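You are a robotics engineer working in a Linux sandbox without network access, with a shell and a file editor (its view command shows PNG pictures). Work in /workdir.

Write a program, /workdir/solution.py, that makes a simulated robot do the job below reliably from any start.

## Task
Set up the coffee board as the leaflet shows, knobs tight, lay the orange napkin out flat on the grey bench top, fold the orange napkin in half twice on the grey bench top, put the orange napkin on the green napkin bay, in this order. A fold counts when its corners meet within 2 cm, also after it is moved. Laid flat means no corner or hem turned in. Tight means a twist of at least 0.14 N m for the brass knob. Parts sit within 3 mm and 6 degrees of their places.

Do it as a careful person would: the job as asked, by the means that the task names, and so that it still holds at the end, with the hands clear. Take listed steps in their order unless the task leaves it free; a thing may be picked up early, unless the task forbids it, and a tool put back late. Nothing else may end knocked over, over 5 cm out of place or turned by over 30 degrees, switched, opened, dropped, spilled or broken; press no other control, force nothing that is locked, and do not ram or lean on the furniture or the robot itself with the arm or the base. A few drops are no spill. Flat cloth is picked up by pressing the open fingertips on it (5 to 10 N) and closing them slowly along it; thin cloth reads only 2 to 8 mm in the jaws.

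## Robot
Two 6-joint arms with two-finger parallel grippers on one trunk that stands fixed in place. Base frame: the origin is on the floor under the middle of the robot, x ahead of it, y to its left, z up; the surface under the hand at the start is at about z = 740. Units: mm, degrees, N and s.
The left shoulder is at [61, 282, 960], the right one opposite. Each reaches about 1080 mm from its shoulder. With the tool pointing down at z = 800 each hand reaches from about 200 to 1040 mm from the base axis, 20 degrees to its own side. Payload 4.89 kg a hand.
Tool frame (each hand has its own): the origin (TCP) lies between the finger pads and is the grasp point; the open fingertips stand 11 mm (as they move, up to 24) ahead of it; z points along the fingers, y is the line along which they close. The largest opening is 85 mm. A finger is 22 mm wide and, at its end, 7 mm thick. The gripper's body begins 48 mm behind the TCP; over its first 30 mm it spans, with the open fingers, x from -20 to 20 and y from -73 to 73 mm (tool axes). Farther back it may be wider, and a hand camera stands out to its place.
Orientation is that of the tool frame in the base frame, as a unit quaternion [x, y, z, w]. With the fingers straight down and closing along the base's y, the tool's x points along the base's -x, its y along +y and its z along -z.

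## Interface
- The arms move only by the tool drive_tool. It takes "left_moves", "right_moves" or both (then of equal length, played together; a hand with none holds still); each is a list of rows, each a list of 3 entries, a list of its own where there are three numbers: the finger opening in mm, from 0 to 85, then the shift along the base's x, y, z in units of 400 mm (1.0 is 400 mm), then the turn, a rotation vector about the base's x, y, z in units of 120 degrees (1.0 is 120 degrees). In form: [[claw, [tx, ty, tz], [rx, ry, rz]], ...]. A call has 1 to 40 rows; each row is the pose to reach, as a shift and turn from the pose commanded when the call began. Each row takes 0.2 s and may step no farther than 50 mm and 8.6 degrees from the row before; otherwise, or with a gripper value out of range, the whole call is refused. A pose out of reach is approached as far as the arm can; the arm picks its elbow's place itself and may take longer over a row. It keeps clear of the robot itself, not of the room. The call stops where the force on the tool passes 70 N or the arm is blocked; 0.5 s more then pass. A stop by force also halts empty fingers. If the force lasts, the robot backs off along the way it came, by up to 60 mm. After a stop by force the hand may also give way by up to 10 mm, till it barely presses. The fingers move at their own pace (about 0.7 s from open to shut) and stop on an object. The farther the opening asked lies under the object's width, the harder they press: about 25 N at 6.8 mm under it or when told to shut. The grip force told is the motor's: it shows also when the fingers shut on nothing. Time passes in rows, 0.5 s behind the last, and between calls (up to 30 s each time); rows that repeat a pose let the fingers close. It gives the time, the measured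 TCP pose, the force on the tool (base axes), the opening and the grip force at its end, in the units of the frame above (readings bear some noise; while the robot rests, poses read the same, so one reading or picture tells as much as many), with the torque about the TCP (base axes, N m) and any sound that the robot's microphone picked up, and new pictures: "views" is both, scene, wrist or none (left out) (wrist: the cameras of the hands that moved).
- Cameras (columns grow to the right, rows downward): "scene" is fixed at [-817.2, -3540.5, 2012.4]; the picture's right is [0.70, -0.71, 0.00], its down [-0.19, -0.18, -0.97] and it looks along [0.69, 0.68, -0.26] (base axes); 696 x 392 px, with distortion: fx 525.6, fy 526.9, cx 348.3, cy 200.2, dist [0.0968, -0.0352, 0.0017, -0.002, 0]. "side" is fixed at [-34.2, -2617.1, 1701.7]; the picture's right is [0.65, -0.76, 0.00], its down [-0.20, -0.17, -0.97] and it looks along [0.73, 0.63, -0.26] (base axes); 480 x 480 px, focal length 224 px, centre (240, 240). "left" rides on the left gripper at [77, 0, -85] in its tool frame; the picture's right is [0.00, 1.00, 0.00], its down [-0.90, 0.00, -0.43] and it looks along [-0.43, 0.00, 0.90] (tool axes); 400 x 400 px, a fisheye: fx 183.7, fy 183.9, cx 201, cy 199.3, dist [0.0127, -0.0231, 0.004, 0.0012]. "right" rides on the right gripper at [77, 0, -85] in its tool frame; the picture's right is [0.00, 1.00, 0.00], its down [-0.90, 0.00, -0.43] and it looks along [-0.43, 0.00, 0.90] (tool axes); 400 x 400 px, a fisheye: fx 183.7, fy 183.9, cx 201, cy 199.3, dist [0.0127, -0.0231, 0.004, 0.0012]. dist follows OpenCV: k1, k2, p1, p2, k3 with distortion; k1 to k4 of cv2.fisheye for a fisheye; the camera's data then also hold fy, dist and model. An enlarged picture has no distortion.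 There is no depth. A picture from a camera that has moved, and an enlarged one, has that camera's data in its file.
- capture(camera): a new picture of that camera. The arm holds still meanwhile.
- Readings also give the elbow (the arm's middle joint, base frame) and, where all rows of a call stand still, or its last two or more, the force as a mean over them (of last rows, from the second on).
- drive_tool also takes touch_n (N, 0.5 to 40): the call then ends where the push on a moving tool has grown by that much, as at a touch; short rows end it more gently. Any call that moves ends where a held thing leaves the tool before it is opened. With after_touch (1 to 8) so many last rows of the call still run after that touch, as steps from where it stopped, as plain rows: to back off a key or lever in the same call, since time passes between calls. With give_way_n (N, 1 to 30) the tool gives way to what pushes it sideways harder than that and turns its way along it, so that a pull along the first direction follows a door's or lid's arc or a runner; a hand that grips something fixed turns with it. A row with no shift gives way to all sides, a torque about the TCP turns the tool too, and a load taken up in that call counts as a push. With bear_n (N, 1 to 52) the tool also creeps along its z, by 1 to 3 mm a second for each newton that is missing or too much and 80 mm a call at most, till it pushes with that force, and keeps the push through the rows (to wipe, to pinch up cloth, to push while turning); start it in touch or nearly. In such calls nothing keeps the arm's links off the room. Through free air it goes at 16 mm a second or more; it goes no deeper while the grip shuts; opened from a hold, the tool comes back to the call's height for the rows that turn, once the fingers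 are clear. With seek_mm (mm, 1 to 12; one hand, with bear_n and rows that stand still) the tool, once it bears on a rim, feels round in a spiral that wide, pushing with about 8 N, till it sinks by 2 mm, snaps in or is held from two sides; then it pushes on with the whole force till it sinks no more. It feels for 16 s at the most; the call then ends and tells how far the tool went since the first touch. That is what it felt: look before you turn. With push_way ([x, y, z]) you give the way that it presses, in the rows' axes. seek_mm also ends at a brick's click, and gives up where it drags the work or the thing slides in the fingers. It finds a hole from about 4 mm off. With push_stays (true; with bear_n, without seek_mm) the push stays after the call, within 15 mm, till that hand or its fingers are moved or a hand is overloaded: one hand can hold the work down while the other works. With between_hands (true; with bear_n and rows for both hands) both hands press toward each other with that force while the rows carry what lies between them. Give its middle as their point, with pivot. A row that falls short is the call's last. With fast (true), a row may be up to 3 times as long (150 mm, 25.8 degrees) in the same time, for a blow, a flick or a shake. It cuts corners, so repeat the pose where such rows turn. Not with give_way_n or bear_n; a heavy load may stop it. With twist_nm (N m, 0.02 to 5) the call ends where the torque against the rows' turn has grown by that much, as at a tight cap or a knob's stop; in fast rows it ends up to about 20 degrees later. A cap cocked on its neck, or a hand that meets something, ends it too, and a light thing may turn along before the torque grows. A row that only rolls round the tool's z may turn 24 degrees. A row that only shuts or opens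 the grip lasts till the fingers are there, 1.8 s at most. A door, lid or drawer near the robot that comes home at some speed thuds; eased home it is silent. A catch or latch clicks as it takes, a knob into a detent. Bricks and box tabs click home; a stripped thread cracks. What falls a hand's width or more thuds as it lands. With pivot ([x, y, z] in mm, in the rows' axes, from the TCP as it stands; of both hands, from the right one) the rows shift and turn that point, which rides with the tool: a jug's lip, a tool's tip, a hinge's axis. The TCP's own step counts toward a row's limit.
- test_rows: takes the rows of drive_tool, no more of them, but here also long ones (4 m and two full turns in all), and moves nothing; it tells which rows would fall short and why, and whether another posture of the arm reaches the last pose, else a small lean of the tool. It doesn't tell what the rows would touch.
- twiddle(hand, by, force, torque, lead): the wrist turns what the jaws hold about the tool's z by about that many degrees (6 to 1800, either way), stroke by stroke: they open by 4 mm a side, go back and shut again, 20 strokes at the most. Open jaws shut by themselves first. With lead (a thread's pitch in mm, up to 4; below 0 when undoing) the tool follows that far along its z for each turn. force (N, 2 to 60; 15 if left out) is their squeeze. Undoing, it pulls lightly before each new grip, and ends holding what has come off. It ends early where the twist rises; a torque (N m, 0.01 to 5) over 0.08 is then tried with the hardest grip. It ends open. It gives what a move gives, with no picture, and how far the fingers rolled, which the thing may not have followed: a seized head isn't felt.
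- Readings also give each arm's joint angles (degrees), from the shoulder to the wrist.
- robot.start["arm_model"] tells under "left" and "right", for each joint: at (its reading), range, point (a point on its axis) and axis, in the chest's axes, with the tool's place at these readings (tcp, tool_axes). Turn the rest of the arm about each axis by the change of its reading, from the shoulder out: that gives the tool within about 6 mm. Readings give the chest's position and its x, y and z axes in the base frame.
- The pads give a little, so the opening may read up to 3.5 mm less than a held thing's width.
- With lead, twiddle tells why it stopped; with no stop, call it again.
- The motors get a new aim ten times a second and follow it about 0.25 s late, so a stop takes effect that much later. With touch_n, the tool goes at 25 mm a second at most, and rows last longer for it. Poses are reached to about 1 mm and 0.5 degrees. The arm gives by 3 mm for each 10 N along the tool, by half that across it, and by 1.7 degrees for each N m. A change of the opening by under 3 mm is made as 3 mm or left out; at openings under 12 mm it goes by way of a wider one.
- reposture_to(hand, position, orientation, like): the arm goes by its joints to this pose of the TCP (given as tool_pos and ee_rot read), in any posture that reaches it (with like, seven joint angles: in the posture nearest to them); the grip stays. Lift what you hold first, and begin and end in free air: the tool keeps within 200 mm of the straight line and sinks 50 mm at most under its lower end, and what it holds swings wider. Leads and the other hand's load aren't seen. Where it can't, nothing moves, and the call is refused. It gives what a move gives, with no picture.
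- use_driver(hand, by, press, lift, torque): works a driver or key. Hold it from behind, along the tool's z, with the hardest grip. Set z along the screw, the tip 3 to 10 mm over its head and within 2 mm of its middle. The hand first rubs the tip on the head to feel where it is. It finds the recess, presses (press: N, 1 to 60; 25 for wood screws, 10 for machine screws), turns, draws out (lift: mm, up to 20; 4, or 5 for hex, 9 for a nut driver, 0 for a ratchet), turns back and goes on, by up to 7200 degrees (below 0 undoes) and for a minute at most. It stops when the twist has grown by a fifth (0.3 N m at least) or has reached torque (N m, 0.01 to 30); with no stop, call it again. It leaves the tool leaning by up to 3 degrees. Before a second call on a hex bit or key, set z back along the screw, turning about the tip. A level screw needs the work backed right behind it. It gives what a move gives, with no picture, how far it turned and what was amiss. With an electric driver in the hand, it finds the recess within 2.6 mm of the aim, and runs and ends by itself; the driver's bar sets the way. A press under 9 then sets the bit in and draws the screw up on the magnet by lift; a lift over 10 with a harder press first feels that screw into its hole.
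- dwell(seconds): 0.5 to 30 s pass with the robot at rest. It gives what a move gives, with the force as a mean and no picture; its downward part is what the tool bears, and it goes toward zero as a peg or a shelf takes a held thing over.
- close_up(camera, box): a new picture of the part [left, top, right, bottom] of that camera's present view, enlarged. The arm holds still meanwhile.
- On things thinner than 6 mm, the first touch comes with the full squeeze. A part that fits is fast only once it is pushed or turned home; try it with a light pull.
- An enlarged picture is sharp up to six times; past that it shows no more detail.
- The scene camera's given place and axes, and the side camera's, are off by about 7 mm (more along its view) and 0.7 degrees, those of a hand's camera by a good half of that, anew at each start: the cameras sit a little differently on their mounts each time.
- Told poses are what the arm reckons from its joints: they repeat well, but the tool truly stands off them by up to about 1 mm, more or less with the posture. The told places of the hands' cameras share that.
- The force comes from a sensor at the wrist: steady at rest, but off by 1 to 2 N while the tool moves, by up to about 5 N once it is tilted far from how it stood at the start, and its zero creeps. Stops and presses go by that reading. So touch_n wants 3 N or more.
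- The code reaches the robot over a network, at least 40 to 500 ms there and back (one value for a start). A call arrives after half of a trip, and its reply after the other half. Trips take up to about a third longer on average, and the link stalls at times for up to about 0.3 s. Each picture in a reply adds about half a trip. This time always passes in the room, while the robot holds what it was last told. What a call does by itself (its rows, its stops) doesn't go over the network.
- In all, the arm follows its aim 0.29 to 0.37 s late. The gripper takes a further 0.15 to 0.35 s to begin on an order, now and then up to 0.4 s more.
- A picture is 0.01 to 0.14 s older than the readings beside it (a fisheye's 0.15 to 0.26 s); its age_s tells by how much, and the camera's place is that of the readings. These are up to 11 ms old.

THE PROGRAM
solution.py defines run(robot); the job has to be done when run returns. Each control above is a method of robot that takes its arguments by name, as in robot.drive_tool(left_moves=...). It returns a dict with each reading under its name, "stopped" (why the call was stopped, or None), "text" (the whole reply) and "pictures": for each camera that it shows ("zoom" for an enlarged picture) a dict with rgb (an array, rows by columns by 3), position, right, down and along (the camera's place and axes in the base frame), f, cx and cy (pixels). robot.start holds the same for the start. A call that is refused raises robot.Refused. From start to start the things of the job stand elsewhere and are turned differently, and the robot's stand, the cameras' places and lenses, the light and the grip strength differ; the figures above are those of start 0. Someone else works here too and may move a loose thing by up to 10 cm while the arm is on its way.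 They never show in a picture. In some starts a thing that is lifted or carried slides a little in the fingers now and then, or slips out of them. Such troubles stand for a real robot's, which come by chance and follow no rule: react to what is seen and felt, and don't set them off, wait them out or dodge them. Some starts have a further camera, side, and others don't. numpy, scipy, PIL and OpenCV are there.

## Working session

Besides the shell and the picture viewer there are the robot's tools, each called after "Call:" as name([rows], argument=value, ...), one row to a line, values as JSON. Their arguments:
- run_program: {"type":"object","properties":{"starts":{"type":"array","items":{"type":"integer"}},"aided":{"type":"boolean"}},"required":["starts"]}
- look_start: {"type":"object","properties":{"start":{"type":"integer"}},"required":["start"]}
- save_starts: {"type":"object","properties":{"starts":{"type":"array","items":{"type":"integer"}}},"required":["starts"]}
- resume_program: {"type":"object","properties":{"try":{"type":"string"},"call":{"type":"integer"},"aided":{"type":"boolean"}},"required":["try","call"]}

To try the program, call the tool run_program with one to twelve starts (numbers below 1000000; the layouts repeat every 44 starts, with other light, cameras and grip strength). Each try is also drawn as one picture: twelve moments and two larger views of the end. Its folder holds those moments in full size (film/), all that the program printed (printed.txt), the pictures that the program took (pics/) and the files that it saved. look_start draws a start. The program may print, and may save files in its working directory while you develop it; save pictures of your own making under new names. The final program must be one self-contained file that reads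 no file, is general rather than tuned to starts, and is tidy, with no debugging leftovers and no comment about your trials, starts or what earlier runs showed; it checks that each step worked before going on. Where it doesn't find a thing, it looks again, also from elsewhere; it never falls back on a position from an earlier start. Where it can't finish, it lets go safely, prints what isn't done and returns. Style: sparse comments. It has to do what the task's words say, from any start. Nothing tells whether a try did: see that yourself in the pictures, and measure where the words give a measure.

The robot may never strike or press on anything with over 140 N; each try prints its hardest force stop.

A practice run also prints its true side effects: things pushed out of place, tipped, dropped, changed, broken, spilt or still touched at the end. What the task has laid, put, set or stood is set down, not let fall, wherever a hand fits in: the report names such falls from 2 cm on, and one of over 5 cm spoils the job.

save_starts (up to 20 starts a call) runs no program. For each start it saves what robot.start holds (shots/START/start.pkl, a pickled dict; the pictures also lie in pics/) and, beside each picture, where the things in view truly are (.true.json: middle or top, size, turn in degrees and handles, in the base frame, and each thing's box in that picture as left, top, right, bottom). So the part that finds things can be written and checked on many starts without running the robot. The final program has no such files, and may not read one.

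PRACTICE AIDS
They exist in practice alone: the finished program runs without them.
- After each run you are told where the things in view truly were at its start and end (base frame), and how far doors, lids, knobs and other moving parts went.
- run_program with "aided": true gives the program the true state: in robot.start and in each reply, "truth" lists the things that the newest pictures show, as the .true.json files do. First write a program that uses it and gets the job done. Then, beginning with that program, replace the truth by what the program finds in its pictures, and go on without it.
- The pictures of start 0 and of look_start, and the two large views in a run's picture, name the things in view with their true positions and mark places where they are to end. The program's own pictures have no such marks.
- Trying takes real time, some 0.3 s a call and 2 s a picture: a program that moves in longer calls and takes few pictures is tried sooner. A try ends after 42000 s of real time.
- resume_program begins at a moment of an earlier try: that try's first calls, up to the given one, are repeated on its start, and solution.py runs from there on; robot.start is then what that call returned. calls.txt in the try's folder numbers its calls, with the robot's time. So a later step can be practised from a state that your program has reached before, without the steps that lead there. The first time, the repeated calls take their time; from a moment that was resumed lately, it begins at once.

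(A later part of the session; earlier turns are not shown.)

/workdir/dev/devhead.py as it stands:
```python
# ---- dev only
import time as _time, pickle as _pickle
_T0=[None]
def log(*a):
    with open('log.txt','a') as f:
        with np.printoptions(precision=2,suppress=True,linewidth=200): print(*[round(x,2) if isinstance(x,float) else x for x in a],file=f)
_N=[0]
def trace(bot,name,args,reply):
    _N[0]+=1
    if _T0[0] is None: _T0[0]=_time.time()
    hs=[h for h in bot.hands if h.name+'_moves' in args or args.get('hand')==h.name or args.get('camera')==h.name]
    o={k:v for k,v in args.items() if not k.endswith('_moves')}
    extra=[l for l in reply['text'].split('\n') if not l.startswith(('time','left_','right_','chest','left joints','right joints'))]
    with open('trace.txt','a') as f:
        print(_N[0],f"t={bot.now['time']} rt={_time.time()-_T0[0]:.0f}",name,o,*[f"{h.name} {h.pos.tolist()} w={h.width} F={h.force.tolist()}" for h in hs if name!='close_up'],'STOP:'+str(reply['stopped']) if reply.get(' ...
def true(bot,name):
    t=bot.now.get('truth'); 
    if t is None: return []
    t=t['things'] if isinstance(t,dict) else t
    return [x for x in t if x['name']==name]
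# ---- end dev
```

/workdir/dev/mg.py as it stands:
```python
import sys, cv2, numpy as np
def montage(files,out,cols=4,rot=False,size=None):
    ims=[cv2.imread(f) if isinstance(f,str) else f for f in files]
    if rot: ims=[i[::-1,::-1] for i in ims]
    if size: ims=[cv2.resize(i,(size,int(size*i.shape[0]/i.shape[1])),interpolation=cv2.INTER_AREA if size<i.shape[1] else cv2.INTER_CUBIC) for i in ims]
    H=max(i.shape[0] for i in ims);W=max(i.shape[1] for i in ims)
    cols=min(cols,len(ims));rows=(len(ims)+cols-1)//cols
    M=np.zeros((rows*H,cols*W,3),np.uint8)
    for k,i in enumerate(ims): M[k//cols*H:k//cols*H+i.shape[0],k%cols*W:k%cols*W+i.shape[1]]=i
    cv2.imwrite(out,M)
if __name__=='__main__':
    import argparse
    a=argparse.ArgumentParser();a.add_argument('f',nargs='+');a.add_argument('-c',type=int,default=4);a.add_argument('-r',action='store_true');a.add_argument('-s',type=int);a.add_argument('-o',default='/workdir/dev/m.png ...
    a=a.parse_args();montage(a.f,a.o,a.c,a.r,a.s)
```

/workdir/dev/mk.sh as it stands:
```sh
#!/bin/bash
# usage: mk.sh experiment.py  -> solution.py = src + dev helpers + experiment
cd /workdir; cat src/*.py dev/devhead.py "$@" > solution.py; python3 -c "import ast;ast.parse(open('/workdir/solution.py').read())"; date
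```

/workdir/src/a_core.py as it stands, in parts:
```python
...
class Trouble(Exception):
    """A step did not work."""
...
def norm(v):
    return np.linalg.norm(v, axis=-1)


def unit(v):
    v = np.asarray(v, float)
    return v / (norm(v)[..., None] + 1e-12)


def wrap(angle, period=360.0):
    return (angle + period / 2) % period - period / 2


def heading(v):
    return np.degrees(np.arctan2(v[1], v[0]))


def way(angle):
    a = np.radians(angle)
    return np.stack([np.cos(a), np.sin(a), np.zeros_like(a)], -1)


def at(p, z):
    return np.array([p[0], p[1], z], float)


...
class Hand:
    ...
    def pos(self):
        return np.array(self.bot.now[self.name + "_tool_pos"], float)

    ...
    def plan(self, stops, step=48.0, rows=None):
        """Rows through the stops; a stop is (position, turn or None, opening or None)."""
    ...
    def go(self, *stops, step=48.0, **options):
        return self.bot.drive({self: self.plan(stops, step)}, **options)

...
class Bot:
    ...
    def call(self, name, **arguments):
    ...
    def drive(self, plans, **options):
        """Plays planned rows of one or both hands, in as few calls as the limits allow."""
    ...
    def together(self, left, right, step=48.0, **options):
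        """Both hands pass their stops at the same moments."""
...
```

View /workdir/dev/m.png

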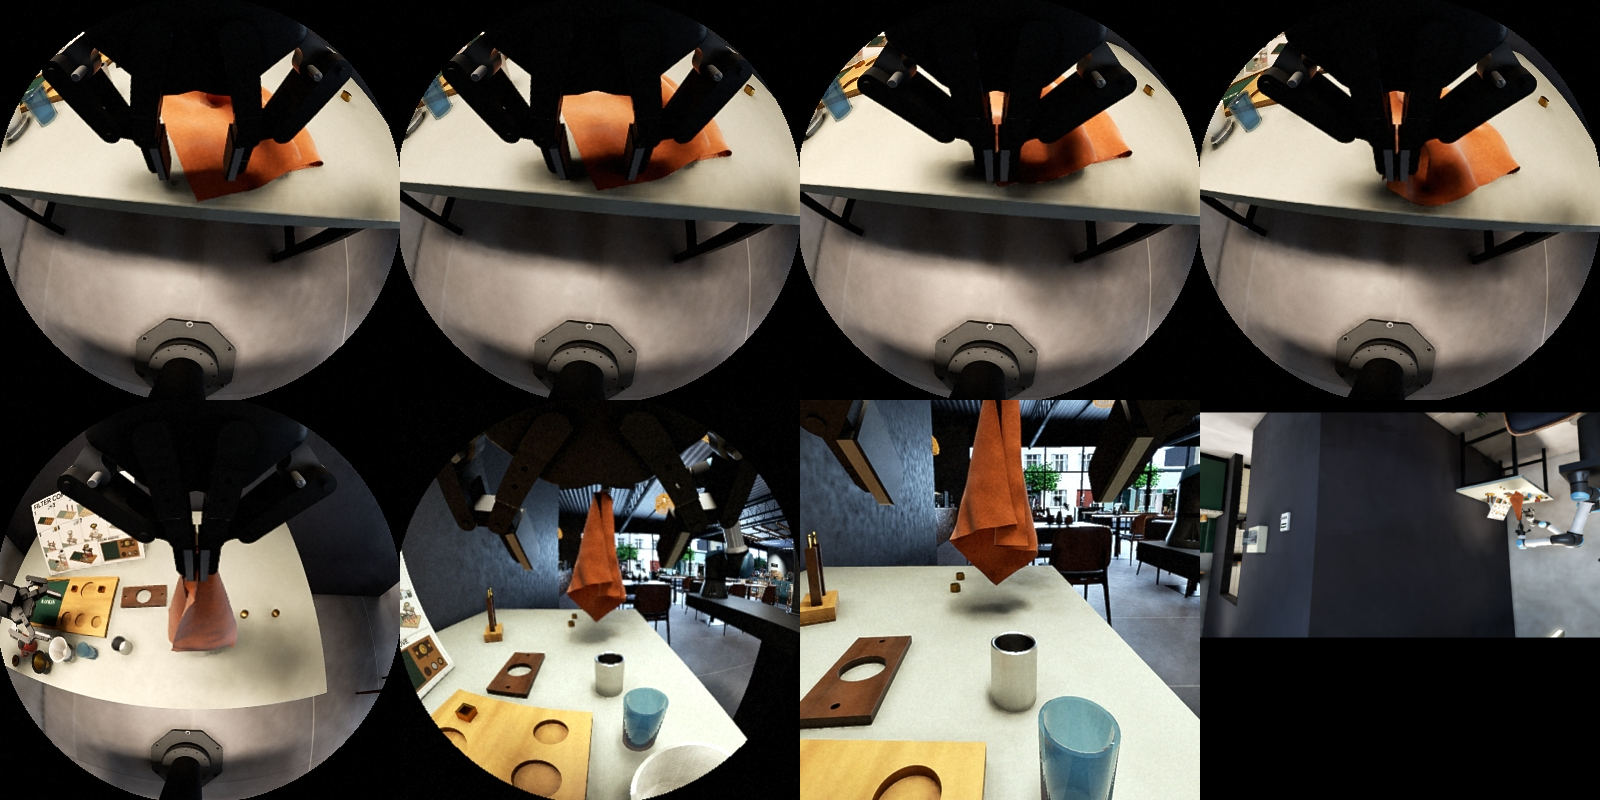

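```bash
cd /workdir; ls -la --time-style=full-iso runs runs/007_start10 runs/005_start7 runs/005_start0 | cut -c24-
```

```text
t 4096 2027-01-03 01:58:05.792003229 +0000 .
t 4096 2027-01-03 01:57:15.580001394 +0000 ..
t 4096 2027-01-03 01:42:41.467969446 +0000 004_start0
t 4096 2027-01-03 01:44:46.075974000 +0000 005_start0
t 4096 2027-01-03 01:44:45.975973997 +0000 005_start1
t 4096 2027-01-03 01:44:45.567973982 +0000 005_start2
t 4096 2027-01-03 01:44:45.411973976 +0000 005_start7
t 4096 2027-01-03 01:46:43.591978295 +0000 006_start0
t 4096 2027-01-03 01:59:26.368006174 +0000 007_start10



t   4096 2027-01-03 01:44:46.075974000 +0000 .
t   4096 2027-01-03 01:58:05.792003229 +0000 ..
t     19 1970-01-01 00:00:00.000000000 +0000 calls.txt
t   4096 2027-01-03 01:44:46.067974000 +0000 film
t 708882 1970-01-01 00:00:00.000000000 +0000 film.png
t   4096 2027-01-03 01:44:40.782766978 +0000 pics
t   2796 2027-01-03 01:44:40.787973807 +0000 printed.txt
t   1831 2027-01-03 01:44:36.960521646 +0000 solution.py



t   4096 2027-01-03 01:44:45.411973976 +0000 .
t   4096 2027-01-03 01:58:05.792003229 +0000 ..
t     19 1970-01-01 00:00:00.000000000 +0000 calls.txt
t   4096 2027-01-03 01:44:45.403973976 +0000 film
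t 806881 1970-01-01 00:00:00.000000000 +0000 film.png
t   4096 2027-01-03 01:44:40.017200754 +0000 pics
t   2789 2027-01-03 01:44:40.023973779 +0000 printed.txt
t   1831 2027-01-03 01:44:36.764014408 +0000 solution.py



t   4096 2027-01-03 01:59:26.368006174 +0000 .
t   4096 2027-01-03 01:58:05.792003229 +0000 ..
t    204 1970-01-01 00:00:00.000000000 +0000 calls.txt
t   4096 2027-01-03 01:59:26.360006174 +0000 film
t 781707 1970-01-01 00:00:00.000000000 +0000 film.png
t    935 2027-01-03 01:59:11.716005639 +0000 log.txt
t   4096 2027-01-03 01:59:14.137089952 +0000 pics
t      0 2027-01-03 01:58:06.048003239 +0000 printed.txt
t  10996 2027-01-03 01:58:05.795175096 +0000 solution.py
t   1324 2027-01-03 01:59:14.148005728 +0000 trace.txt
```

```bash
cd /workdir; cat > src/b_view.py <<'E'
# ---------------------------------------------------------------- pictures

class View:
    """A hand camera's picture, with the camera's place corrected by the measured mount error."""

    def __init__(self, picture, hand):
        self.data, self.hand = picture, hand
        self.rgb = np.asarray(picture["rgb"], np.float32)
        self.told = np.column_stack([picture[k] for k in ("right", "down", "along")])
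        self.focal = np.array([picture["f"], picture.get("fy", picture["f"])])
        self.middle = np.array([picture["cx"], picture["cy"]]) - 0.5
        self.lens = picture["dist"] if picture.get("model") == "fisheye" else None
        self.tool = (hand.pos, hand.rot, hand.width)
        self.mounted(hand.mount)

    def mounted(self, mount):
        self.eye = np.asarray(self.data["position"], float) + self.told @ mount[:3]
        self.axes = self.told @ Rot.from_rotvec(mount[3:], degrees=True).as_matrix()

    def bulge(self, angle):
        return 1 + sum(k * angle ** (2 * i + 2) for i, k in enumerate(self.lens))

    def project(self, points):
        local = (np.asarray(points, float) - self.eye) @ self.axes
        if self.lens is None:
            flat = local[..., :2] / np.maximum(local[..., 2:], 1e-3)
        else:
            radius = norm(local[..., :2]) + 1e-9
            angle = np.minimum(np.arctan2(radius, local[..., 2]), 1.5)
            flat = local[..., :2] * (angle * self.bulge(angle) / radius)[..., None]
        return flat * self.focal + self.middle

    def rays(self, pixels):
        flat = (np.asarray(pixels, float) - self.middle) / self.focal
        depth = np.ones(flat.shape[:-1])
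        if self.lens is not None:
            radius = angle = norm(flat) + 1e-9
            for _ in range(6):
                angle = radius / self.bulge(angle)
            flat, depth = flat * (np.sin(angle) / radius)[..., None], np.cos(angle)
        return unit(np.concatenate([flat, depth[..., None]], -1) @ self.axes.T)

    def lift(self, pixels, z):
        rays = self.rays(pixels)
        return self.eye + rays * ((z - self.eye[2]) / np.minimum(rays[..., 2], -1e-3))[..., None]

    def sample(self, pixels, image=None):
        grid = np.asarray(pixels, np.float32)
        flat = grid.reshape(grid.shape[0], -1, 2)
        image = self.rgb if image is None else image
        out = cv2.remap(image, flat[..., 0], flat[..., 1], cv2.INTER_LINEAR, borderMode=cv2.BORDER_REPLICATE)
        return out.reshape(grid.shape[:-1] + image.shape[2:])

    def inside(self, pixels, margin=2):
        size = np.array(self.rgb.shape[1::-1])
        ok = ((pixels >= margin) & (pixels <= size - 1 - margin)).all(-1)
        return ok if self.lens is None else ok & (norm(pixels - self.middle) < 0.48 * size[0])


class Grid:
    """A level raster over the bench: rows run along x, columns along y."""

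    def __init__(self, low, high, pitch):
        self.low, self.pitch = np.array(low[:2], float), pitch
        self.shape = tuple(np.ceil((np.array(high[:2]) - self.low) / pitch).astype(int) + 1)

    @classmethod
    def around(cls, centre, reach, pitch):
        return cls(np.array(centre[:2]) - reach, np.array(centre[:2]) + reach, pitch)

    def points(self, z):
        cells = np.stack(np.meshgrid(*map(np.arange, self.shape), indexing="ij"), -1)
        return self.place(cells, z)

    def place(self, cells, z):
        xy = self.low + np.asarray(cells, float) * self.pitch
        return np.concatenate([xy, np.full(xy.shape[:-1] + (1,), z)], -1)

    def cells(self, points):
        return (np.asarray(points, float)[..., :2] - self.low) / self.pitch

    def read(self, image, points, order=1):
        return ndimage.map_coordinates(image, np.moveaxis(self.cells(points), -1, 0), order=order, mode="nearest")


def picture(hand):
    return View(hand.bot.call("capture", camera=hand.name)["pictures"][hand.name], hand)


def close_up(hand, points):
    """An enlarged picture that takes in the given points."""
    start = hand.bot.robot.start
    first = start["pictures"][hand.name]
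    carry = hand.rot * Rot.from_quat(start[hand.name + "_ee_rot"]).inv()
    data = dict(first, position=hand.pos + carry.apply(first["position"] - np.array(start[hand.name + "_tool_pos"])),
                **{k: carry.apply(first[k]) for k in ("right", "down", "along")})
    wide = View(data, hand)
    pixels = wide.project(np.reshape(points, (-1, 3)))
    centre, half = (pixels.min(0) + pixels.max(0)) / 2, max(np.ptp(pixels, axis=0).max() / 2 + 2, 16)
    box = np.clip(np.r_[centre - half, centre + half], 0, wide.rgb.shape[0]).round().astype(int)
    if min(box[2:] - box[:2]) < 12:
        raise Trouble("the place to look at is out of the camera's view")
    return View(hand.bot.call("close_up", camera=hand.name, box=box.tolist())["pictures"]["zoom"], hand)


def ring(centre, radius, count=12):
    return np.asarray(centre, float) + radius * way(np.arange(count) * 360.0 / count)


E
cat > dev/c2.py <<'E'
def nap(b,tag=''):
    t=true(b,'orange napkin')[0]; C=np.array(t['own_corners']); log(tag,'t',b.now['time'],C.astype(int).tolist(),'open',t['lies_open'],'top',t['top_z'],{k:v for k,v in t.items() if k not in('name','centre','corners','top_z','own_corners','lies_open','box')}); return C
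SH=[0]
def shot(b,h,c,tag,reach=170,z=1010):
    o=h.other
    b.drive({h:h.plan([(at(h.pos,max(h.pos[2],860)),None,85),(at(c,z)+[60,0,0],(0,0))]),o:o.plan([(at(o.pos,max(o.pos[2],860)),),([620,c[1]+o.side*330,980],(0,0))])})
    v=close_up(h,ring(at(c,740),reach)); g=Grid.around(c,200,1.0)
    im=v.sample(v.project(g.points(741)))[::-1,::-1,::-1].astype(np.uint8).copy()
    picture(h); C=nap(b,tag)
    for i,p in enumerate(C):
        q=400-g.cells(v.lift(v.project(p),741))[::-1]; q=tuple(int(x) for x in q); cv2.circle(im,q,2,(255,0,0),-1); cv2.putText(im,f'{i}:{int(p[2]-740)}',q,0,.4,(255,0,0))
    cv2.putText(im,tag,(2,14),0,.5,(0,0,255)); SH[0]+=1; cv2.imwrite(f's{SH[0]:02d}.png',im); return C
def pinch(b,jobs,op=36,f=7):
    b.drive({h:h.plan([(at(h.pos,max(h.pos[2],850)),None,op),(at(p,850),(y,0)),(at(p,775),),(at(p,766),)]) for h,(p,y) in jobs.items()})
    ws=[op,op,op]+list(np.arange(op-7,0,-7.0))+[0,0]
    b.call('drive_tool',**{h.name+'_moves':[[float(w),[0,0,0],[0,0,0]] for w in ws] for h in jobs},bear_n=f)
    for h in jobs: h.claw=0
    log('pinch',[(h.name,h.width,h.pos[2]) for h in jobs])
def release(b,hs,op=30):
    b.drive({h:h.plan([(None,None,op),(None,),(h.pos+[0,0,30],),(h.pos+[0,0,90],)]) for h in hs})
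def run(robot):
    b=Bot(robot); L,R=b.hands
    C=nap(b); mid=C.mean(0)
    shot(b,R,mid,'start')
    R.go((at(C[1],860)+[50,0,0],)); close_up(R,ring(C[1],25)); close_up(R,ring((C[0]+C[1])/2,60)); 
    d=unit(at(C[2]-C[1],0)); p=C[1]+d*15
    pinch(b,{R:(p,wrap(heading(d),180))})
    yc=mid[1]-40
    R.go((at(p,790),),(at(p,800)+[-10,-130,0],),step=30,views='wrist'); C=nap(b,'r')
    d=unit(at(C[3]-C[0],0)); p=C[0]+d*15
    pinch(b,{L:(p,wrap(heading(d),180))})
    X=true(b,'grey bench top')[0]['top'][0]-355
    W=105
    def both(pts,yaw=(0,0),step=40,**k):
        b.together([([x,yc+W,z],(yaw[0],0)) for x,z in pts],[([x,yc-W,z],(yaw[1],0)) for x,z in pts],step=step,**k)
    L.go((at(p,800),))
    b.together([(at(L.pos,1020),)],[(at(R.pos,1020),)])
    both([(X-30,1020)],yaw=(45,-45),views='both'); nap(b,'hang')
    both([(X-30,850),(X+10,800),(X+200,790),(X+255,770)],yaw=(45,-45),step=30,views='both'); nap(b,'laid')
    release(b,[L,R]); c=np.array([X+140,yc,740])
    C=shot(b,R,c,'flat')
    # fold far edge to near
    o=np.argsort(-C[:,0]); far=C[o[:2]]; near=C[o[2:]]; far=far[np.argsort(-far[:,1])]; near=near[np.argsort(-near[:,1])]
    c=C.mean(0); ins=18
    pf=far+unit(c-far)*ins; pn=near+unit(c-near)*ins
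    pinch(b,{L:(pf[0],45),R:(pf[1],-45)})
    def arc(a,z,H,n=8): return [(at(a+(z-a)*(1-np.cos(t))/2,770+H*np.sin(t)),) for t in np.linspace(0,np.pi,n+1)[1:]]
    b.together(arc(pf[0],pn[0],85),arc(pf[1],pn[1],85),step=30,views='both'); nap(b,'folded')
    release(b,[L,R]); C=shot(b,R,c,'fold1')
    ax=unit(at(near[0]-near[1],0)); dn=unit(at(far[0]-near[0],0))
    a=near[1]+dn*58+ax*16; z=near[0]+dn*58-ax*16
    pinch(b,{R:(a,0)})
    R.go(*arc(a,z,85),step=30,views='both'); nap(b,'folded2')
    release(b,[R]); C=shot(b,R,near[0]+dn*58-ax*58,'fold2')
    p=C.mean(0)+unit(dn-ax)*25
    pinch(b,{L:(p,-45)},op=50)
    L.go((at(p,960),),step=30,views='both'); nap(b,'up')
    bay=np.array(true(b,'green napkin bay')[0]['top'])
    R.go(([620,-300,1000],))
    L.go((at(p,1000),),(at(bay+[40,-40,0],1000),),(at(bay+[40,-40,0],900),),(at(bay,820),),(at(bay+[-42,42,0],782),),step=40,views='both'); nap(b,'inbay')
    release(b,[L]); shot(b,L,bay,'bay')
E
dev/mk.sh dev/c2.py
```

```text
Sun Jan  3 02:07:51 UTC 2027
```

Call:
run_program(starts=[19,2,43,33], aided=true)

```text
start 19: the program ran to its end; ended at 85 s after 42 calls; force stops 1, the hardest at 90 N; side effects: none; picture: runs/008_start19/film.png
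truly, at the start (base frame, mm): coffee board middle [693.0, 238.0, 753.0], turned -89.0 degrees; stand bridge middle [783.0, -131.0, 745.0], turned -90.0 degrees; coffee dripper middle [512.0, 146.0, 771.0], turned -13.0 degrees; stand post middle [900.0, -172.0, 811.0], turned -79.0 degrees; stand post middle [910.0, -227.0, 811.0], turned -79.0 degrees; mesh filter middle [518.0, 275.0, 762.0], turned -69.0 degrees; enamel mug middle [618.0, 486.0, 770.0], turned -93.0 degrees; sugar pot middle [484.0, 596.0, 760.0], turned -166.0 degrees; milk pot middle [577.0, -10.0, 767.0], turned -172.0 degrees; small water glass middle [482.0, -81.0, 771.0], turned 4.0 degrees; sugar pot lid middle [492.0, 377.0, 752.0], turned -64.0 degrees; brass knob middle [790.0, -396.0, 748.0], turned 159.0 degrees; brass knob middle [737.0, -352.0, 748.0], turned 141.0 degrees; orange napkin middle [607.0, -170.0, 755.0], its own corners [[696.0, -72.0, 743.0], [691.0, -127.0, 741.0], [513.0, -254.0, 741.0], [579.0, -130.0, 766.0]], 27% lying open; grey bench top top [780.0, 50.0, 740.0], turned -90.0 degrees; green napkin bay top [690.0, 336.0, 748.0], turned -89.0 degrees
truly, at the end (base frame, mm): coffee board middle [693.0, 238.0, 753.0], turned -89.0 degrees; stand bridge middle [783.0, -131.0, 745.0], turned -90.0 degrees; coffee dripper middle [512.0, 146.0, 771.0], turned -13.0 degrees; stand post middle [900.0, -172.0, 811.0], turned -79.0 degrees; stand post middle [910.0, -227.0, 811.0], turned -79.0 degrees; mesh filter middle [518.0, 275.0, 762.0], turned -69.0 degrees; enamel mug middle [618.0, 486.0, 770.0], turned -93.0 degrees; sugar pot middle [484.0, 596.0, 760.0], turned -166.0 degrees; milk pot middle [577.0, -10.0, 767.0], turned -172.0 degrees; small water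 glass middle [710.0, -69.0, 771.0], turned 42.0 degrees; sugar pot lid middle [492.0, 377.0, 752.0], turned -64.0 degrees; brass knob middle [790.0, -396.0, 748.0], turned 159.0 degrees; brass knob middle [737.0, -352.0, 748.0], turned 141.0 degrees; orange napkin middle [565.0, -279.0, 746.0], its own corners [[665.0, -357.0, 741.0], [566.0, -317.0, 741.0], [435.0, -308.0, 741.0], [434.0, -233.0, 741.0]], 36% lying open; grey bench top top [780.0, 50.0, 740.0], turned -90.0 degrees; green napkin bay top [690.0, 336.0, 748.0], turned -89.0 degrees

start 2: the program ran to its end; ended at 127 s after 42 calls; force stops 0; side effects: cof napkin on the floor; picture: runs/008_start2/film.png
truly, at the start (base frame, mm): coffee board middle [751.0, 244.0, 753.0], turned -91.0 degrees; stand bridge middle [781.0, -54.0, 745.0], turned -85.0 degrees; coffee dripper middle [538.0, 166.0, 771.0], turned -2.0 degrees; stand post middle [896.0, -115.0, 811.0], turned -72.0 degrees; stand post middle [913.0, -168.0, 811.0], turned -72.0 degrees; mesh filter middle [556.0, 301.0, 762.0], turned -71.0 degrees; enamel mug middle [505.0, 440.0, 770.0], turned -179.0 degrees; sugar pot middle [627.0, 604.0, 760.0], turned -12.0 degrees; milk pot middle [550.0, 41.0, 767.0], turned -128.0 degrees; small water glass middle [682.0, 2.0, 771.0], turned -163.0 degrees; sugar pot lid middle [684.0, 507.0, 752.0], turned -91.0 degrees; brass knob middle [770.0, -278.0, 748.0], turned 0.0 degrees; brass knob middle [903.0, -239.0, 748.0], turned 147.0 degrees; orange napkin middle [630.0, -192.0, 752.0], its own corners [[714.0, -84.0, 741.0], [718.0, -156.0, 741.0], [535.0, -264.0, 741.0], [540.0, -187.0, 777.0]], 35% lying open; grey bench top top [830.0, 50.0, 740.0],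 turned -90.0 degrees; green napkin bay top [752.0, 342.0, 748.0], turned -91.0 degrees
truly, at the end (base frame, mm): coffee board middle [751.0, 244.0, 753.0], turned -91.0 degrees; stand bridge middle [781.0, -54.0, 745.0], turned -85.0 degrees; coffee dripper middle [538.0, 166.0, 771.0], turned -2.0 degrees; stand post middle [896.0, -115.0, 811.0], turned -72.0 degrees; stand post middle [913.0, -168.0, 811.0], turned -72.0 degrees; mesh filter middle [556.0, 301.0, 762.0], turned -71.0 degrees; enamel mug middle [505.0, 440.0, 770.0], turned -179.0 degrees; sugar pot middle [627.0, 604.0, 760.0], turned -12.0 degrees; milk pot middle [550.0, 41.0, 767.0], turned -128.0 degrees; small water glass middle [682.0, 2.0, 771.0], turned -163.0 degrees; sugar pot lid middle [684.0, 507.0, 752.0], turned -91.0 degrees; brass knob middle [770.0, -278.0, 748.0], turned 0.0 degrees; brass knob middle [903.0, -239.0, 748.0], turned 147.0 degrees; orange napkin middle [443.0, -134.0, 10.0], its own corners [[307.0, -62.0, 1.0], [443.0, -60.0, 13.0], [547.0, -267.0, 1.0], [419.0, -158.0, 3.0]], 36% lying open; grey bench top top [830.0, 50.0, 740.0], turned -90.0 degrees; green napkin bay top [752.0, 342.0, 748.0], turned -91.0 degrees

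start 43: the program ran to its end; ended at 99 s after 42 calls; force stops 0; side effects: none; picture: runs/008_start43/film.png
truly, at the start (base frame, mm): coffee board middle [707.0, 360.0, 753.0], turned -85.0 degrees; stand bridge middle [779.0, 61.0, 745.0], turned -95.0 degrees; coffee dripper middle [524.0, 262.0, 771.0], turned -91.0 degrees; stand post middle [823.0, -126.0, 811.0], turned -59.0 degrees; stand post middle [851.0, -174.0, 811.0], turned -59.0 degrees; mesh filter middle [494.0, 374.0, 762.0], turned 41.0 degrees; enamel mug middle [504.0, 483.0, 770.0], turned -103.0 degrees; sugar pot middle [463.0, 659.0, 760.0], turned 1.0 degrees; milk pot middle [508.0, 134.0, 767.0], turned -17.0 degrees; small water glass middle [592.0, 99.0, 771.0], turned -123.0 degrees; sugar pot lid middle [588.0, 647.0, 752.0], turned 114.0 degrees; brass knob middle [679.0, -277.0, 748.0], turned -49.0 degrees; brass knob middle [647.0, -128.0, 748.0], turned 57.0 degrees; orange napkin middle [594.0, -70.0, 757.0], its own corners [[657.0, 36.0, 748.0], [684.0, -37.0, 742.0], [508.0, -145.0, 741.0], [535.0, -25.0, 754.0]], 31% lying open; grey bench top top [780.0, 150.0, 740.0], turned -90.0 degrees; green napkin bay top [699.0, 457.0, 748.0], turned -85.0 degrees
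truly, at the end (base frame, mm): coffee board middle [707.0, 360.0, 753.0], turned -85.0 degrees; stand bridge middle [779.0, 61.0, 745.0], turned -95.0 degrees; coffee dripper middle [524.0, 262.0, 771.0], turned -91.0 degrees; stand post middle [823.0, -126.0, 811.0], turned -59.0 degrees; stand post middle [851.0, -174.0, 811.0], turned -59.0 degrees; mesh filter middle [494.0, 374.0, 762.0], turned 41.0 degrees; enamel mug middle [504.0, 483.0, 770.0], turned -103.0 degrees; sugar pot middle [463.0, 659.0, 760.0], turned 1.0 degrees; milk pot middle [508.0, 134.0, 767.0], turned -17.0 degrees; small water glass middle [592.0, 99.0, 771.0], turned -123.0 degrees; sugar pot lid middle [588.0, 647.0, 752.0], turned 114.0 degrees; brass knob middle [679.0, -277.0, 748.0], turned -49.0 degrees; brass knob middle [647.0, -128.0, 748.0], turned 57.0 degrees; orange napkin middle [496.0, 64.0, 753.0], its own corners [[605.0, -43.0, 744.0], [429.0, 104.0, 752.0], [447.0, 7.0, 741.0], [465.0, 118.0, 741.0]], 25% lying open; grey bench top top [780.0, 150.0, 740.0], turned -90.0 degrees; green napkin bay top [699.0, 457.0, 748.0], turned -85.0 degrees

start 33: the program ran to its end; ended at 94 s after 42 calls; force stops 0; side effects: none; picture: runs/008_start33/film.png
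truly, at the start (base frame, mm): coffee board middle [717.0, 220.0, 753.0], turned -92.0 degrees; stand bridge middle [760.0, -75.0, 745.0], turned -104.0 degrees; coffee dripper middle [544.0, 167.0, 771.0], turned -166.0 degrees; stand post middle [882.0, -116.0, 811.0], turned -68.0 degrees; stand post middle [903.0, -168.0, 811.0], turned -68.0 degrees; mesh filter middle [487.0, 284.0, 762.0], turned -79.0 degrees; enamel mug middle [516.0, 403.0, 770.0], turned -154.0 degrees; sugar pot middle [616.0, 470.0, 760.0], turned -46.0 degrees; milk pot middle [456.0, 127.0, 767.0], turned -27.0 degrees; small water glass middle [509.0, 24.0, 771.0], turned 23.0 degrees; sugar pot lid middle [509.0, 597.0, 752.0], turned 20.0 degrees; brass knob middle [870.0, -314.0, 748.0], turned -109.0 degrees; brass knob middle [663.0, -318.0, 748.0], turned 105.0 degrees; orange napkin middle [619.0, -86.0, 757.0], its own corners [[711.0, -1.0, 744.0], [705.0, -42.0, 741.0], [513.0, -157.0, 743.0], [603.0, -46.0, 780.0]], 27% lying open; grey bench top top [780.0, 50.0, 740.0], turned -90.0 degrees; green napkin bay top [720.0, 318.0, 748.0], turned -92.0 degrees
truly, at the end (base frame, mm): coffee board middle [717.0, 221.0, 753.0], turned -92.0 degrees; stand bridge middle [760.0, -75.0, 745.0], turned -104.0 degrees; coffee dripper middle [544.0, 167.0, 771.0], turned -166.0 degrees; stand post middle [882.0, -116.0, 811.0], turned -68.0 degrees; stand post middle [903.0, -168.0, 811.0], turned -68.0 degrees; mesh filter middle [487.0, 284.0, 762.0], turned -79.0 degrees; enamel mug middle [516.0, 403.0, 770.0], turned -154.0 degrees; sugar pot middle [616.0, 470.0, 760.0], turned -46.0 degrees; milk pot middle [456.0, 127.0, 767.0], turned -27.0 degrees; small water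 glass middle [553.0, 38.0, 771.0], turned 123.0 degrees; sugar pot lid middle [509.0, 597.0, 752.0], turned 20.0 degrees; brass knob middle [870.0, -314.0, 748.0], turned -109.0 degrees; brass knob middle [663.0, -318.0, 748.0], turned 105.0 degrees; orange napkin middle [466.0, -66.0, 746.0], its own corners [[396.0, -43.0, 679.0], [471.0, 3.0, 759.0], [416.0, -120.0, 748.0], [430.0, -7.0, 741.0]], 23% lying open; grey bench top top [780.0, 50.0, 740.0], turned -90.0 degrees; green napkin bay top [720.0, 319.0, 748.0], turned -92.0 degrees
```

```bash
cd /workdir; ls -la --time-style=full-iso runs | tail -4| cut -c30-; for n in 19 2 43 33; do echo == $n; cut -c1-150 runs/008_start$n/log.txt | head -9; grep STOP runs/008_start$n/trace.txt | cut -c1-300; tail -1 runs/008_start$n/trace.txt | cut -c1-40; done; python3 dev/mg.py -c 5 -s 300 runs/008_start{19,2,43,33}/s0*.png;  python3 dev/mg.py -r -c 4 -o dev/m2.png $(for n in 19 43; do ls runs/008_start$n/pics/*zoom.png | sed -n 2,3p; done)
```

```text
6 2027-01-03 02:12:02.396033806 +0000 008_start19
6 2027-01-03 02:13:23.272036762 +0000 008_start2
6 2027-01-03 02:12:42.704035280 +0000 008_start33
6 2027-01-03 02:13:37.072037267 +0000 008_start43
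== 19
 t 0.0 [[696, -72, 743], [691, -127, 741], [513, -254, 741], [579, -130, 766]] open 0.27 top 792.0 {}
start t 3.0 [[696, -72, 743], [691, -127, 741], [513, -254, 741], [579, -130, 766]] open 0.27 top 792.0 {}
pinch [('right', 1.6, np.float64(767.1))]
r t 16.4 [[727, -279, 741], [691, -283, 742], [468, -234, 741], [620, -200, 757]] open 0.27 top 794.0 {}
pinch [('left', 0.0, np.float64(880.9))]
hang t 30.2 [[383, -336, 938], [392, -323, 937], [353, -287, 770], [379, -212, 787]] open 0.14 top 1011.0 {}
laid t 35.2 [[674, -346, 743], [570, -312, 741], [434, -290, 741], [434, -234, 741]] open 0.35 top 771.0 {}
flat t 40.8 [[674, -347, 742], [567, -314, 741], [434, -290, 741], [435, -233, 741]] open 0.35 top 771.0 {}
pinch [('left', 0.0, np.float64(844.8)), ('right', 0.5, np.float64(765.8))]
22 t=50.1 rt=154 drive_tool {'views': 'both'} left [558.4, -250.7, 844.9] w=0.0 F=[-0.9, 0.7, 0.9] right [654.7, -342.8, 772.2] w=0.0 F=[1.7, -1.2, -1.6] STOP:stopped in row 2 (right hand): the held thing left the tool; the commanded pose is now the measured one ['left hand out of reach, approached 
40 t=84.2 rt=204 drive_tool {} left [646.8, 106.4, 977.5] w=84.9 F=[-0.6, -2.0, -0.7] right [632.7, -15.0, 1002.5] w=85.1 F=[0.3, -1.4, 1.2] STOP:stopped in row 11 (left hand): the force on the tool passed its limit at 90 N (the readings are from after the stop) (hand on the other arm); the commande
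42 t=84.2 rt=205 capture {'camera': 'lef
== 2
 t 0.0 [[714, -84, 741], [718, -156, 741], [535, -264, 741], [540, -187, 777]] open 0.35 top 788.0 {}
start t 2.0 [[714, -84, 741], [718, -156, 741], [535, -264, 741], [540, -187, 777]] open 0.35 top 788.0 {}
pinch [('right', 8.1, np.float64(766.2))]
r t 25.0 [[726, -89, 741], [727, -168, 741], [537, -264, 741], [535, -187, 776]] open 0.37 top 787.0 {}
pinch [('left', 1.6, np.float64(765.2))]
hang t 39.5 [[465, -98, 979], [366, -129, 755], [556, -208, 741], [346, -131, 805]] open 0.17 top 1005.0 {}
laid t 45.4 [[736, -82, 741], [472, -41, 741], [452, -226, 656], [519, -40, 741]] open 0.46 top 763.0 {}
flat t 51.1 [[738, -85, 741], [472, -41, 741], [463, -225, 653], [519, -40, 741]] open 0.45 top 764.0 {}
pinch [('left', 2.3, np.float64(765.7)), ('right', 1.6, np.float64(765.2))]
9 t=25.0 rt=60 drive_tool {'views': 'wrist'} right [700.3, -215.8, 790.3] w=0.0 F=[-0.3, -0.1, 0.4] STOP:stopped in row 4 (right hand): the held thing left the tool; the commanded pose is now the measured one ['head pan, tilt: [3.3, 44.5]', 'stopped in row 4 (right hand): the held thing left the too
42 t=125.0 rt=295 capture {'camera': 'le
== 43
 t 0.0 [[657, 36, 748], [684, -37, 742], [508, -145, 741], [535, -25, 754]] open 0.31 top 796.0 {}
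start t 1.8 [[657, 36, 748], [684, -37, 742], [508, -145, 741], [535, -25, 754]] open 0.31 top 796.0 {}
pinch [('right', 0.0, np.float64(766.7))]
r t 12.3 [[709, 7, 757], [689, -56, 741], [508, -146, 741], [536, -25, 748]] open 0.31 top 788.0 {}
pinch [('left', 1.5, np.float64(764.5))]
hang t 24.5 [[403, 30, 1014], [345, -2, 770], [466, -73, 741], [304, 5, 795]] open 0.16 top 1026.0 {}
laid t 29.1 [[687, 31, 765], [452, 44, 743], [458, -63, 741], [470, 92, 741]] open 0.31 top 779.0 {}
flat t 33.3 [[694, 15, 759], [451, 44, 743], [458, -63, 741], [470, 92, 741]] open 0.32 top 780.0 {}
pinch [('left', 4.1, np.float64(767.0)), ('right', 0.0, np.float64(765.6))]
22 t=51.3 rt=178 drive_tool {'views': 'both'} left [478.4, 74.5, 810.0] w=2.0 F=[0.1, 0.5, -0.9] right [658.6, 10.0, 810.1] w=0.0 F=[-0.3, 0.1, -0.1] STOP:stopped in row 3 (right hand): the held thing left the tool; the commanded pose is now the measured one ['head pan, tilt: [10.8, 48.2]', 'stopped
42 t=98.3 rt=309 capture {'camera': 'lef
== 33
 t 0.0 [[711, -1, 744], [705, -42, 741], [513, -157, 743], [603, -46, 780]] open 0.27 top 801.0 {}
start t 3.0 [[711, -1, 744], [705, -42, 741], [513, -157, 743], [603, -46, 780]] open 0.27 top 801.0 {}
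pinch [('right', 2.0, np.float64(766.5))]
r t 15.9 [[729, -4, 741], [685, -169, 767], [496, -158, 741], [599, -49, 751]] open 0.38 top 788.0 {}
pinch [('left', 1.6, np.float64(765.3))]
hang t 29.4 [[407, 0, 995], [410, -207, 988], [418, -208, 766], [376, 12, 765]] open 0.18 top 1006.0 {}
laid t 34.1 [[692, 0, 746], [695, -208, 740], [449, -272, 741], [426, 1, 741]] open 0.85 top 760.0 {}
flat t 38.3 [[695, 6, 747], [695, -217, 741], [445, -272, 741], [426, 1, 741]] open 0.89 top 758.0 {}
pinch [('left', 2.0, np.float64(765.2)), ('right', 2.0, np.float64(765.6))]
22 t=50.1 rt=167 drive_tool {'views': 'both'} left [439.0, -10.5, 767.4] w=0.0 F=[0.0, 0.3, 0.1] right [455.0, -258.2, 767.5] w=2.0 F=[-0.5, 0.0, 0.5] STOP:stopped in row 16 (left hand): the held thing left the tool; the commanded pose is now the measured one ['head pan, tilt: [1.3, 47.1]', 'stopped
42 t=93.4 rt=247 capture {'camera': 'lef
```

View /workdir/dev/m.png

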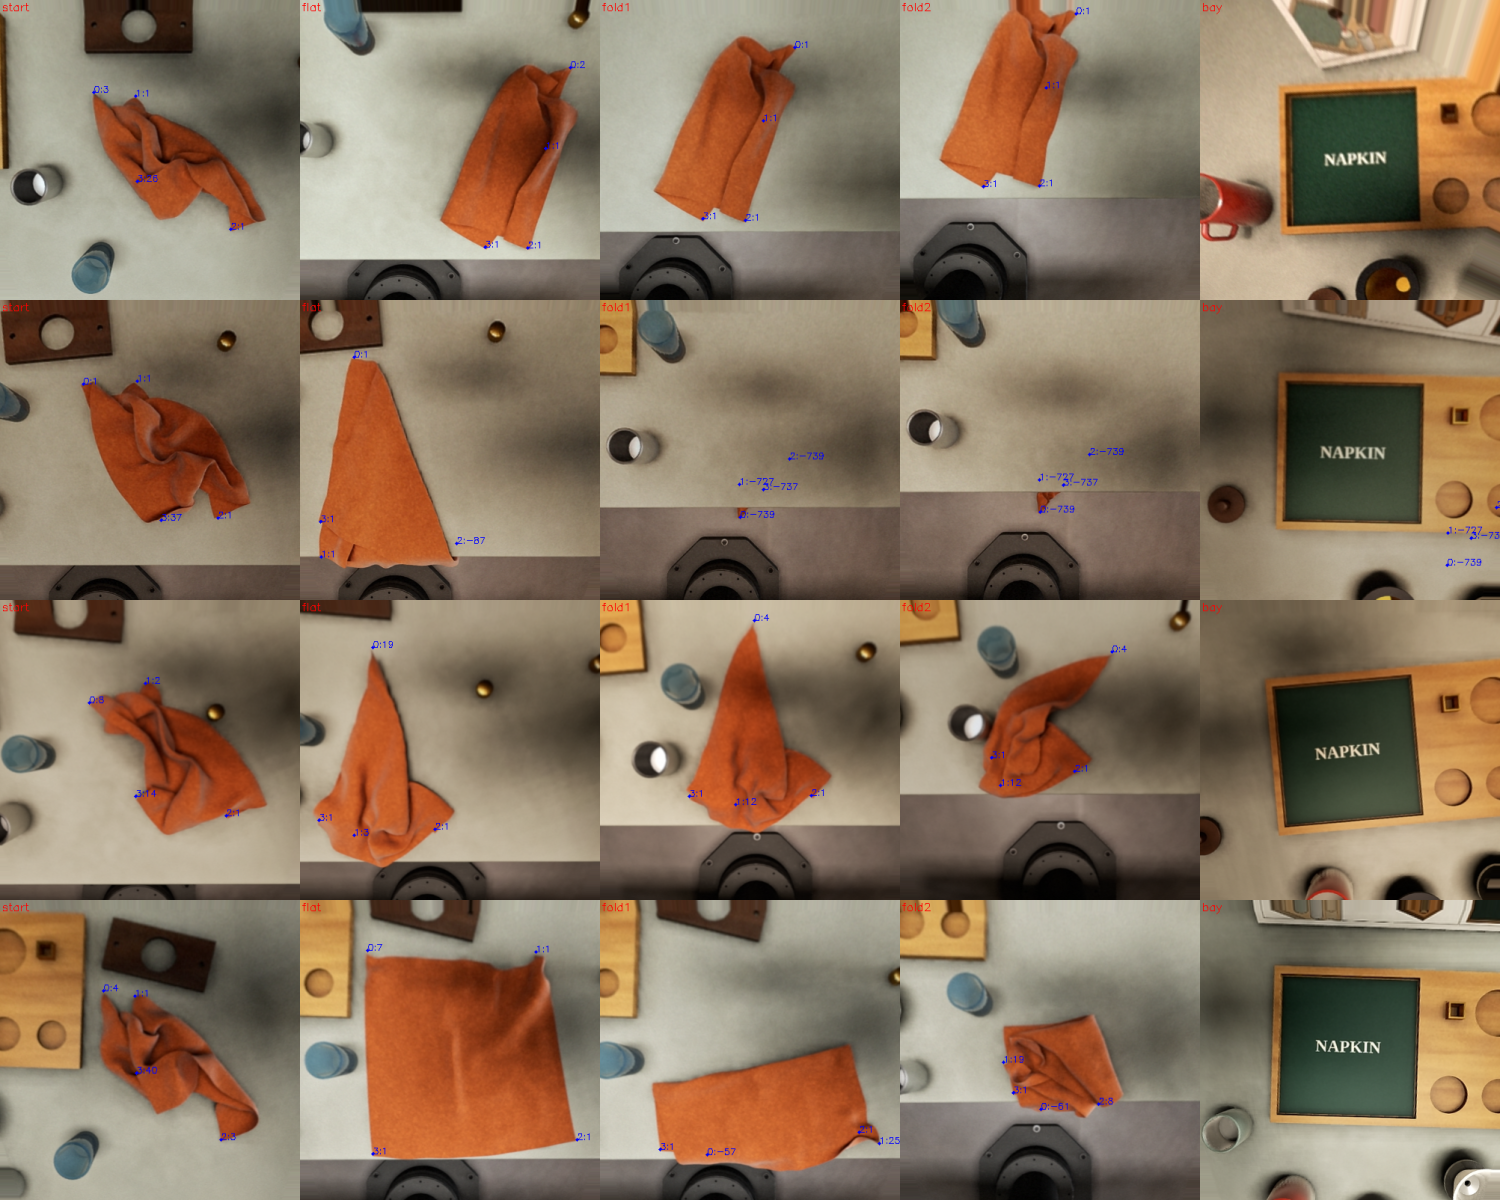

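View /workdir/dev/m2.png

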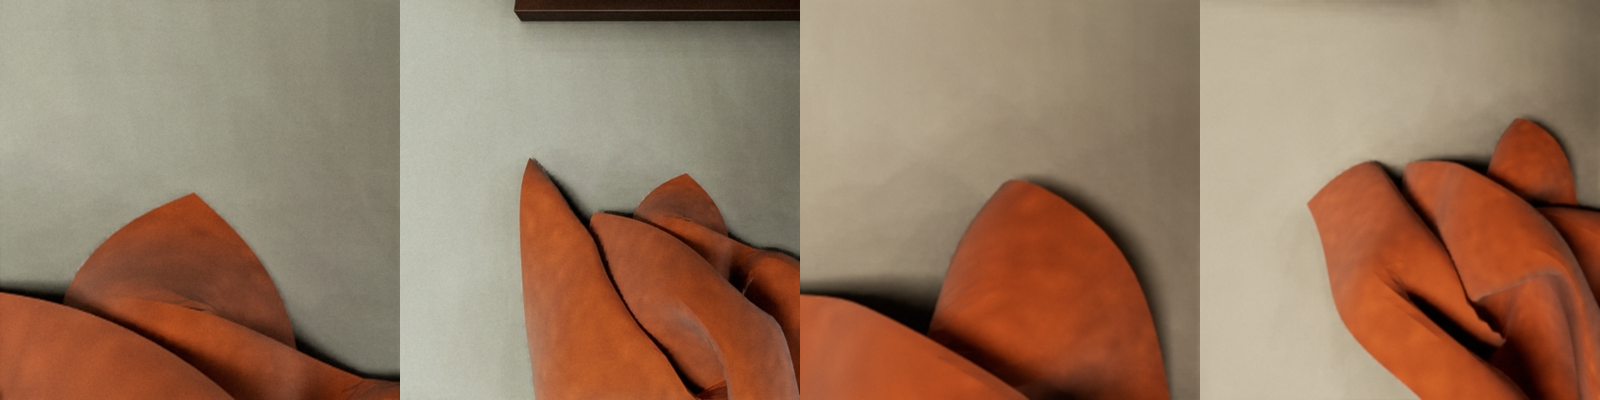

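```bash
cd /workdir; cat > dev/cl.py <<'E'
def nap(b,tag=''):
    t=true(b,'orange napkin')[0]; C=np.array(t['own_corners'])
    if tag: log(tag,'t',b.now['time'],C.astype(int).tolist(),'open',t['lies_open'],'top',t['top_z'],{k:v for k,v in t.items() if k not in('name','centre','corners','top_z','own_corners','lies_open','box')} or '')
    return C
SH=[0]
def shot(b,h,c,tag,reach=190,z=1000):
    o=h.other
    b.together(*[[(at(k.pos,max(k.pos[2],850)),),((at(c,z)+[50,0,0]) if k is h else [600,c[1]+o.side*260,900],(0,0))] for k in b.hands])
    v=close_up(h,ring(at(c,740),reach)); g=Grid.around(c,200,1.0)
    im=v.sample(v.project(g.points(741)))[::-1,::-1,::-1].astype(np.uint8).copy()
    if not true(b,'orange napkin'): picture(h)
    C=nap(b,tag)
    for i,p in enumerate(C):
        q=400-g.cells(v.lift(v.project(p),741))[::-1]; q=tuple(int(x) for x in q); cv2.circle(im,q,2,(255,0,0),-1); cv2.putText(im,f'{i}:{int(p[2]-740)}',q,0,.5,(255,0,0))
    cv2.putText(im,tag,(2,18),0,.65,(0,0,0),2); SH[0]+=1; cv2.imwrite(f's{SH[0]:02d}.png',im); return C
def pinch(b,jobs,op=36,f=7):
    st={h:[(at(h.pos,max(h.pos[2],830)),None,op),(at(p,830),(y,0)),(at(p,766),)] for h,(p,y) in jobs.items()}
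    if len(st)==2: b.together(st[b.left],st[b.right])
    else: b.drive({h:h.plan(s) for h,s in st.items()})
    ws=[op,op,op]+list(np.arange(op-7,0,-7.0))+[0,0]
    b.call('drive_tool',**{h.name+'_moves':[[float(w),[0,0,0],[0,0,0]] for w in ws] for h in jobs},bear_n=f)
    for h in jobs: h.claw=0
    w0=[h.width for h in jobs]
    b.drive({h:h.plan([(h.pos+[0,0,30],)],step=15) for h in jobs})
    log('  pinch',w0,[h.width for h in jobs])
    return all(h.width>0.7 for h in jobs)
def release(b,hs,op=30,mode='hover'):
    if mode=='press':
        ws=[0,0,0]+list(np.arange(8,op+1,7.0))+[op]
        b.call('drive_tool',**{h.name+'_moves':[[float(w),[0,0,0],[0,0,0]] for w in ws] for h in hs},bear_n=4)
        for h in hs: h.claw=op
    b.drive({h:h.plan([(None,None,op),(None,),(h.pos+[0,0,30],),(h.pos+[0,0,78],)]) for h in hs})
def lay(b,X,yc,W,yaws,zend=770):
    def both(pts,step=40,**k):
        r=b.together([([x,yc+W,z],(yaws[0],0)) for x,z in pts],[([x,yc-W,z],(yaws[1],0)) for x,z in pts],step=step,**k)
        if r['stopped']: log('  STOP',r['stopped'][:70])
        return not r['stopped']
    return both([(X-25,1040)]) and both([(X-25,980),(X+20,950),(X+200,800),(X+235,zend+8),(X+275,zend)],step=35,views='wrist')
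def prefix(b):
    L,R=b.hands
    X=true(b,'grey bench top')[0]['top'][0]-355; yc=true(b,'coffee board')[0]['centre'][1]-195-190
    C=nap(b,'init'); b.drive({L:L.plan([([600,yc+300,900],)])})
    for k in range(3):
        d=unit(at(C[2]-C[1],0)); p=C[1]+d*(18+5*k)
        if pinch(b,{R:(p,wrap(heading(d),180))},op=30):
            if not R.go((at(p,800)+[-10,-170,0],),step=40,views='wrist')['stopped']: break
        picture(R); C=nap(b,'retry')
    for k in range(3):
        C=nap(b); d=unit(at(C[3]-C[0],0)); p=C[0]+d*(25+5*k)
        if pinch(b,{L:(p,wrap(heading(d),180))},op=36): break
        picture(L)
    lay(b,X,yc,112,(45,-45)); release(b,[L,R])
    c=np.array([X+150,yc,740]); return X,yc,c,shot(b,R,c,'prefix')
def ends(C):
    o=np.argsort(-C[:,0]); far=C[o[:2]]; near=C[o[2:]]; return far[np.argsort(-far[:,1])],near[np.argsort(-near[:,1])]
E
cat > dev/c3.py <<'E'
def run(robot):
    b=Bot(robot); L,R=b.hands
    rng=np.random.default_rng(int(L.pos[0]*10))
    X,yc,c,C=prefix(b)
    for it in range(5):
        far,near=ends(C)
        if norm(near[0]-near[1])<200: log('lost'); return
        var=rng.integers(4); ins=rng.choice([14,20,27]); op=rng.choice([22,34,46]); mode=rng.choice(['hover','high','press'])
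        e=unit(at(near[0]-near[1],0)); n=np.array([e[1],-e[0],0]); y0=heading(n)
        P=[near[0]-e*ins+n*ins,near[1]+e*ins+n*ins]
        yaws={0:(-45,45),1:(-90,90),2:(0,0),3:(45,-45)}[var]
        tag=f'v{var} i{ins} o{op} {mode}'
        log(tag)
        ok=pinch(b,{L:(P[0],y0+yaws[0]),R:(P[1],y0+yaws[1])},op=float(op))
        if ok: ok=lay(b,X,yc,135-ins-3,yaws,zend=785 if mode=='high' else 770); nap(b,'  laid')
        release(b,[L,R],op=float(op),mode=mode if ok else 'hover')
        C=shot(b,R,c,tag+('' if ok else ' FAIL'))
E
dev/mk.sh dev/cl.py dev/c3.py
```

```text
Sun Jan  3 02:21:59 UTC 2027
```

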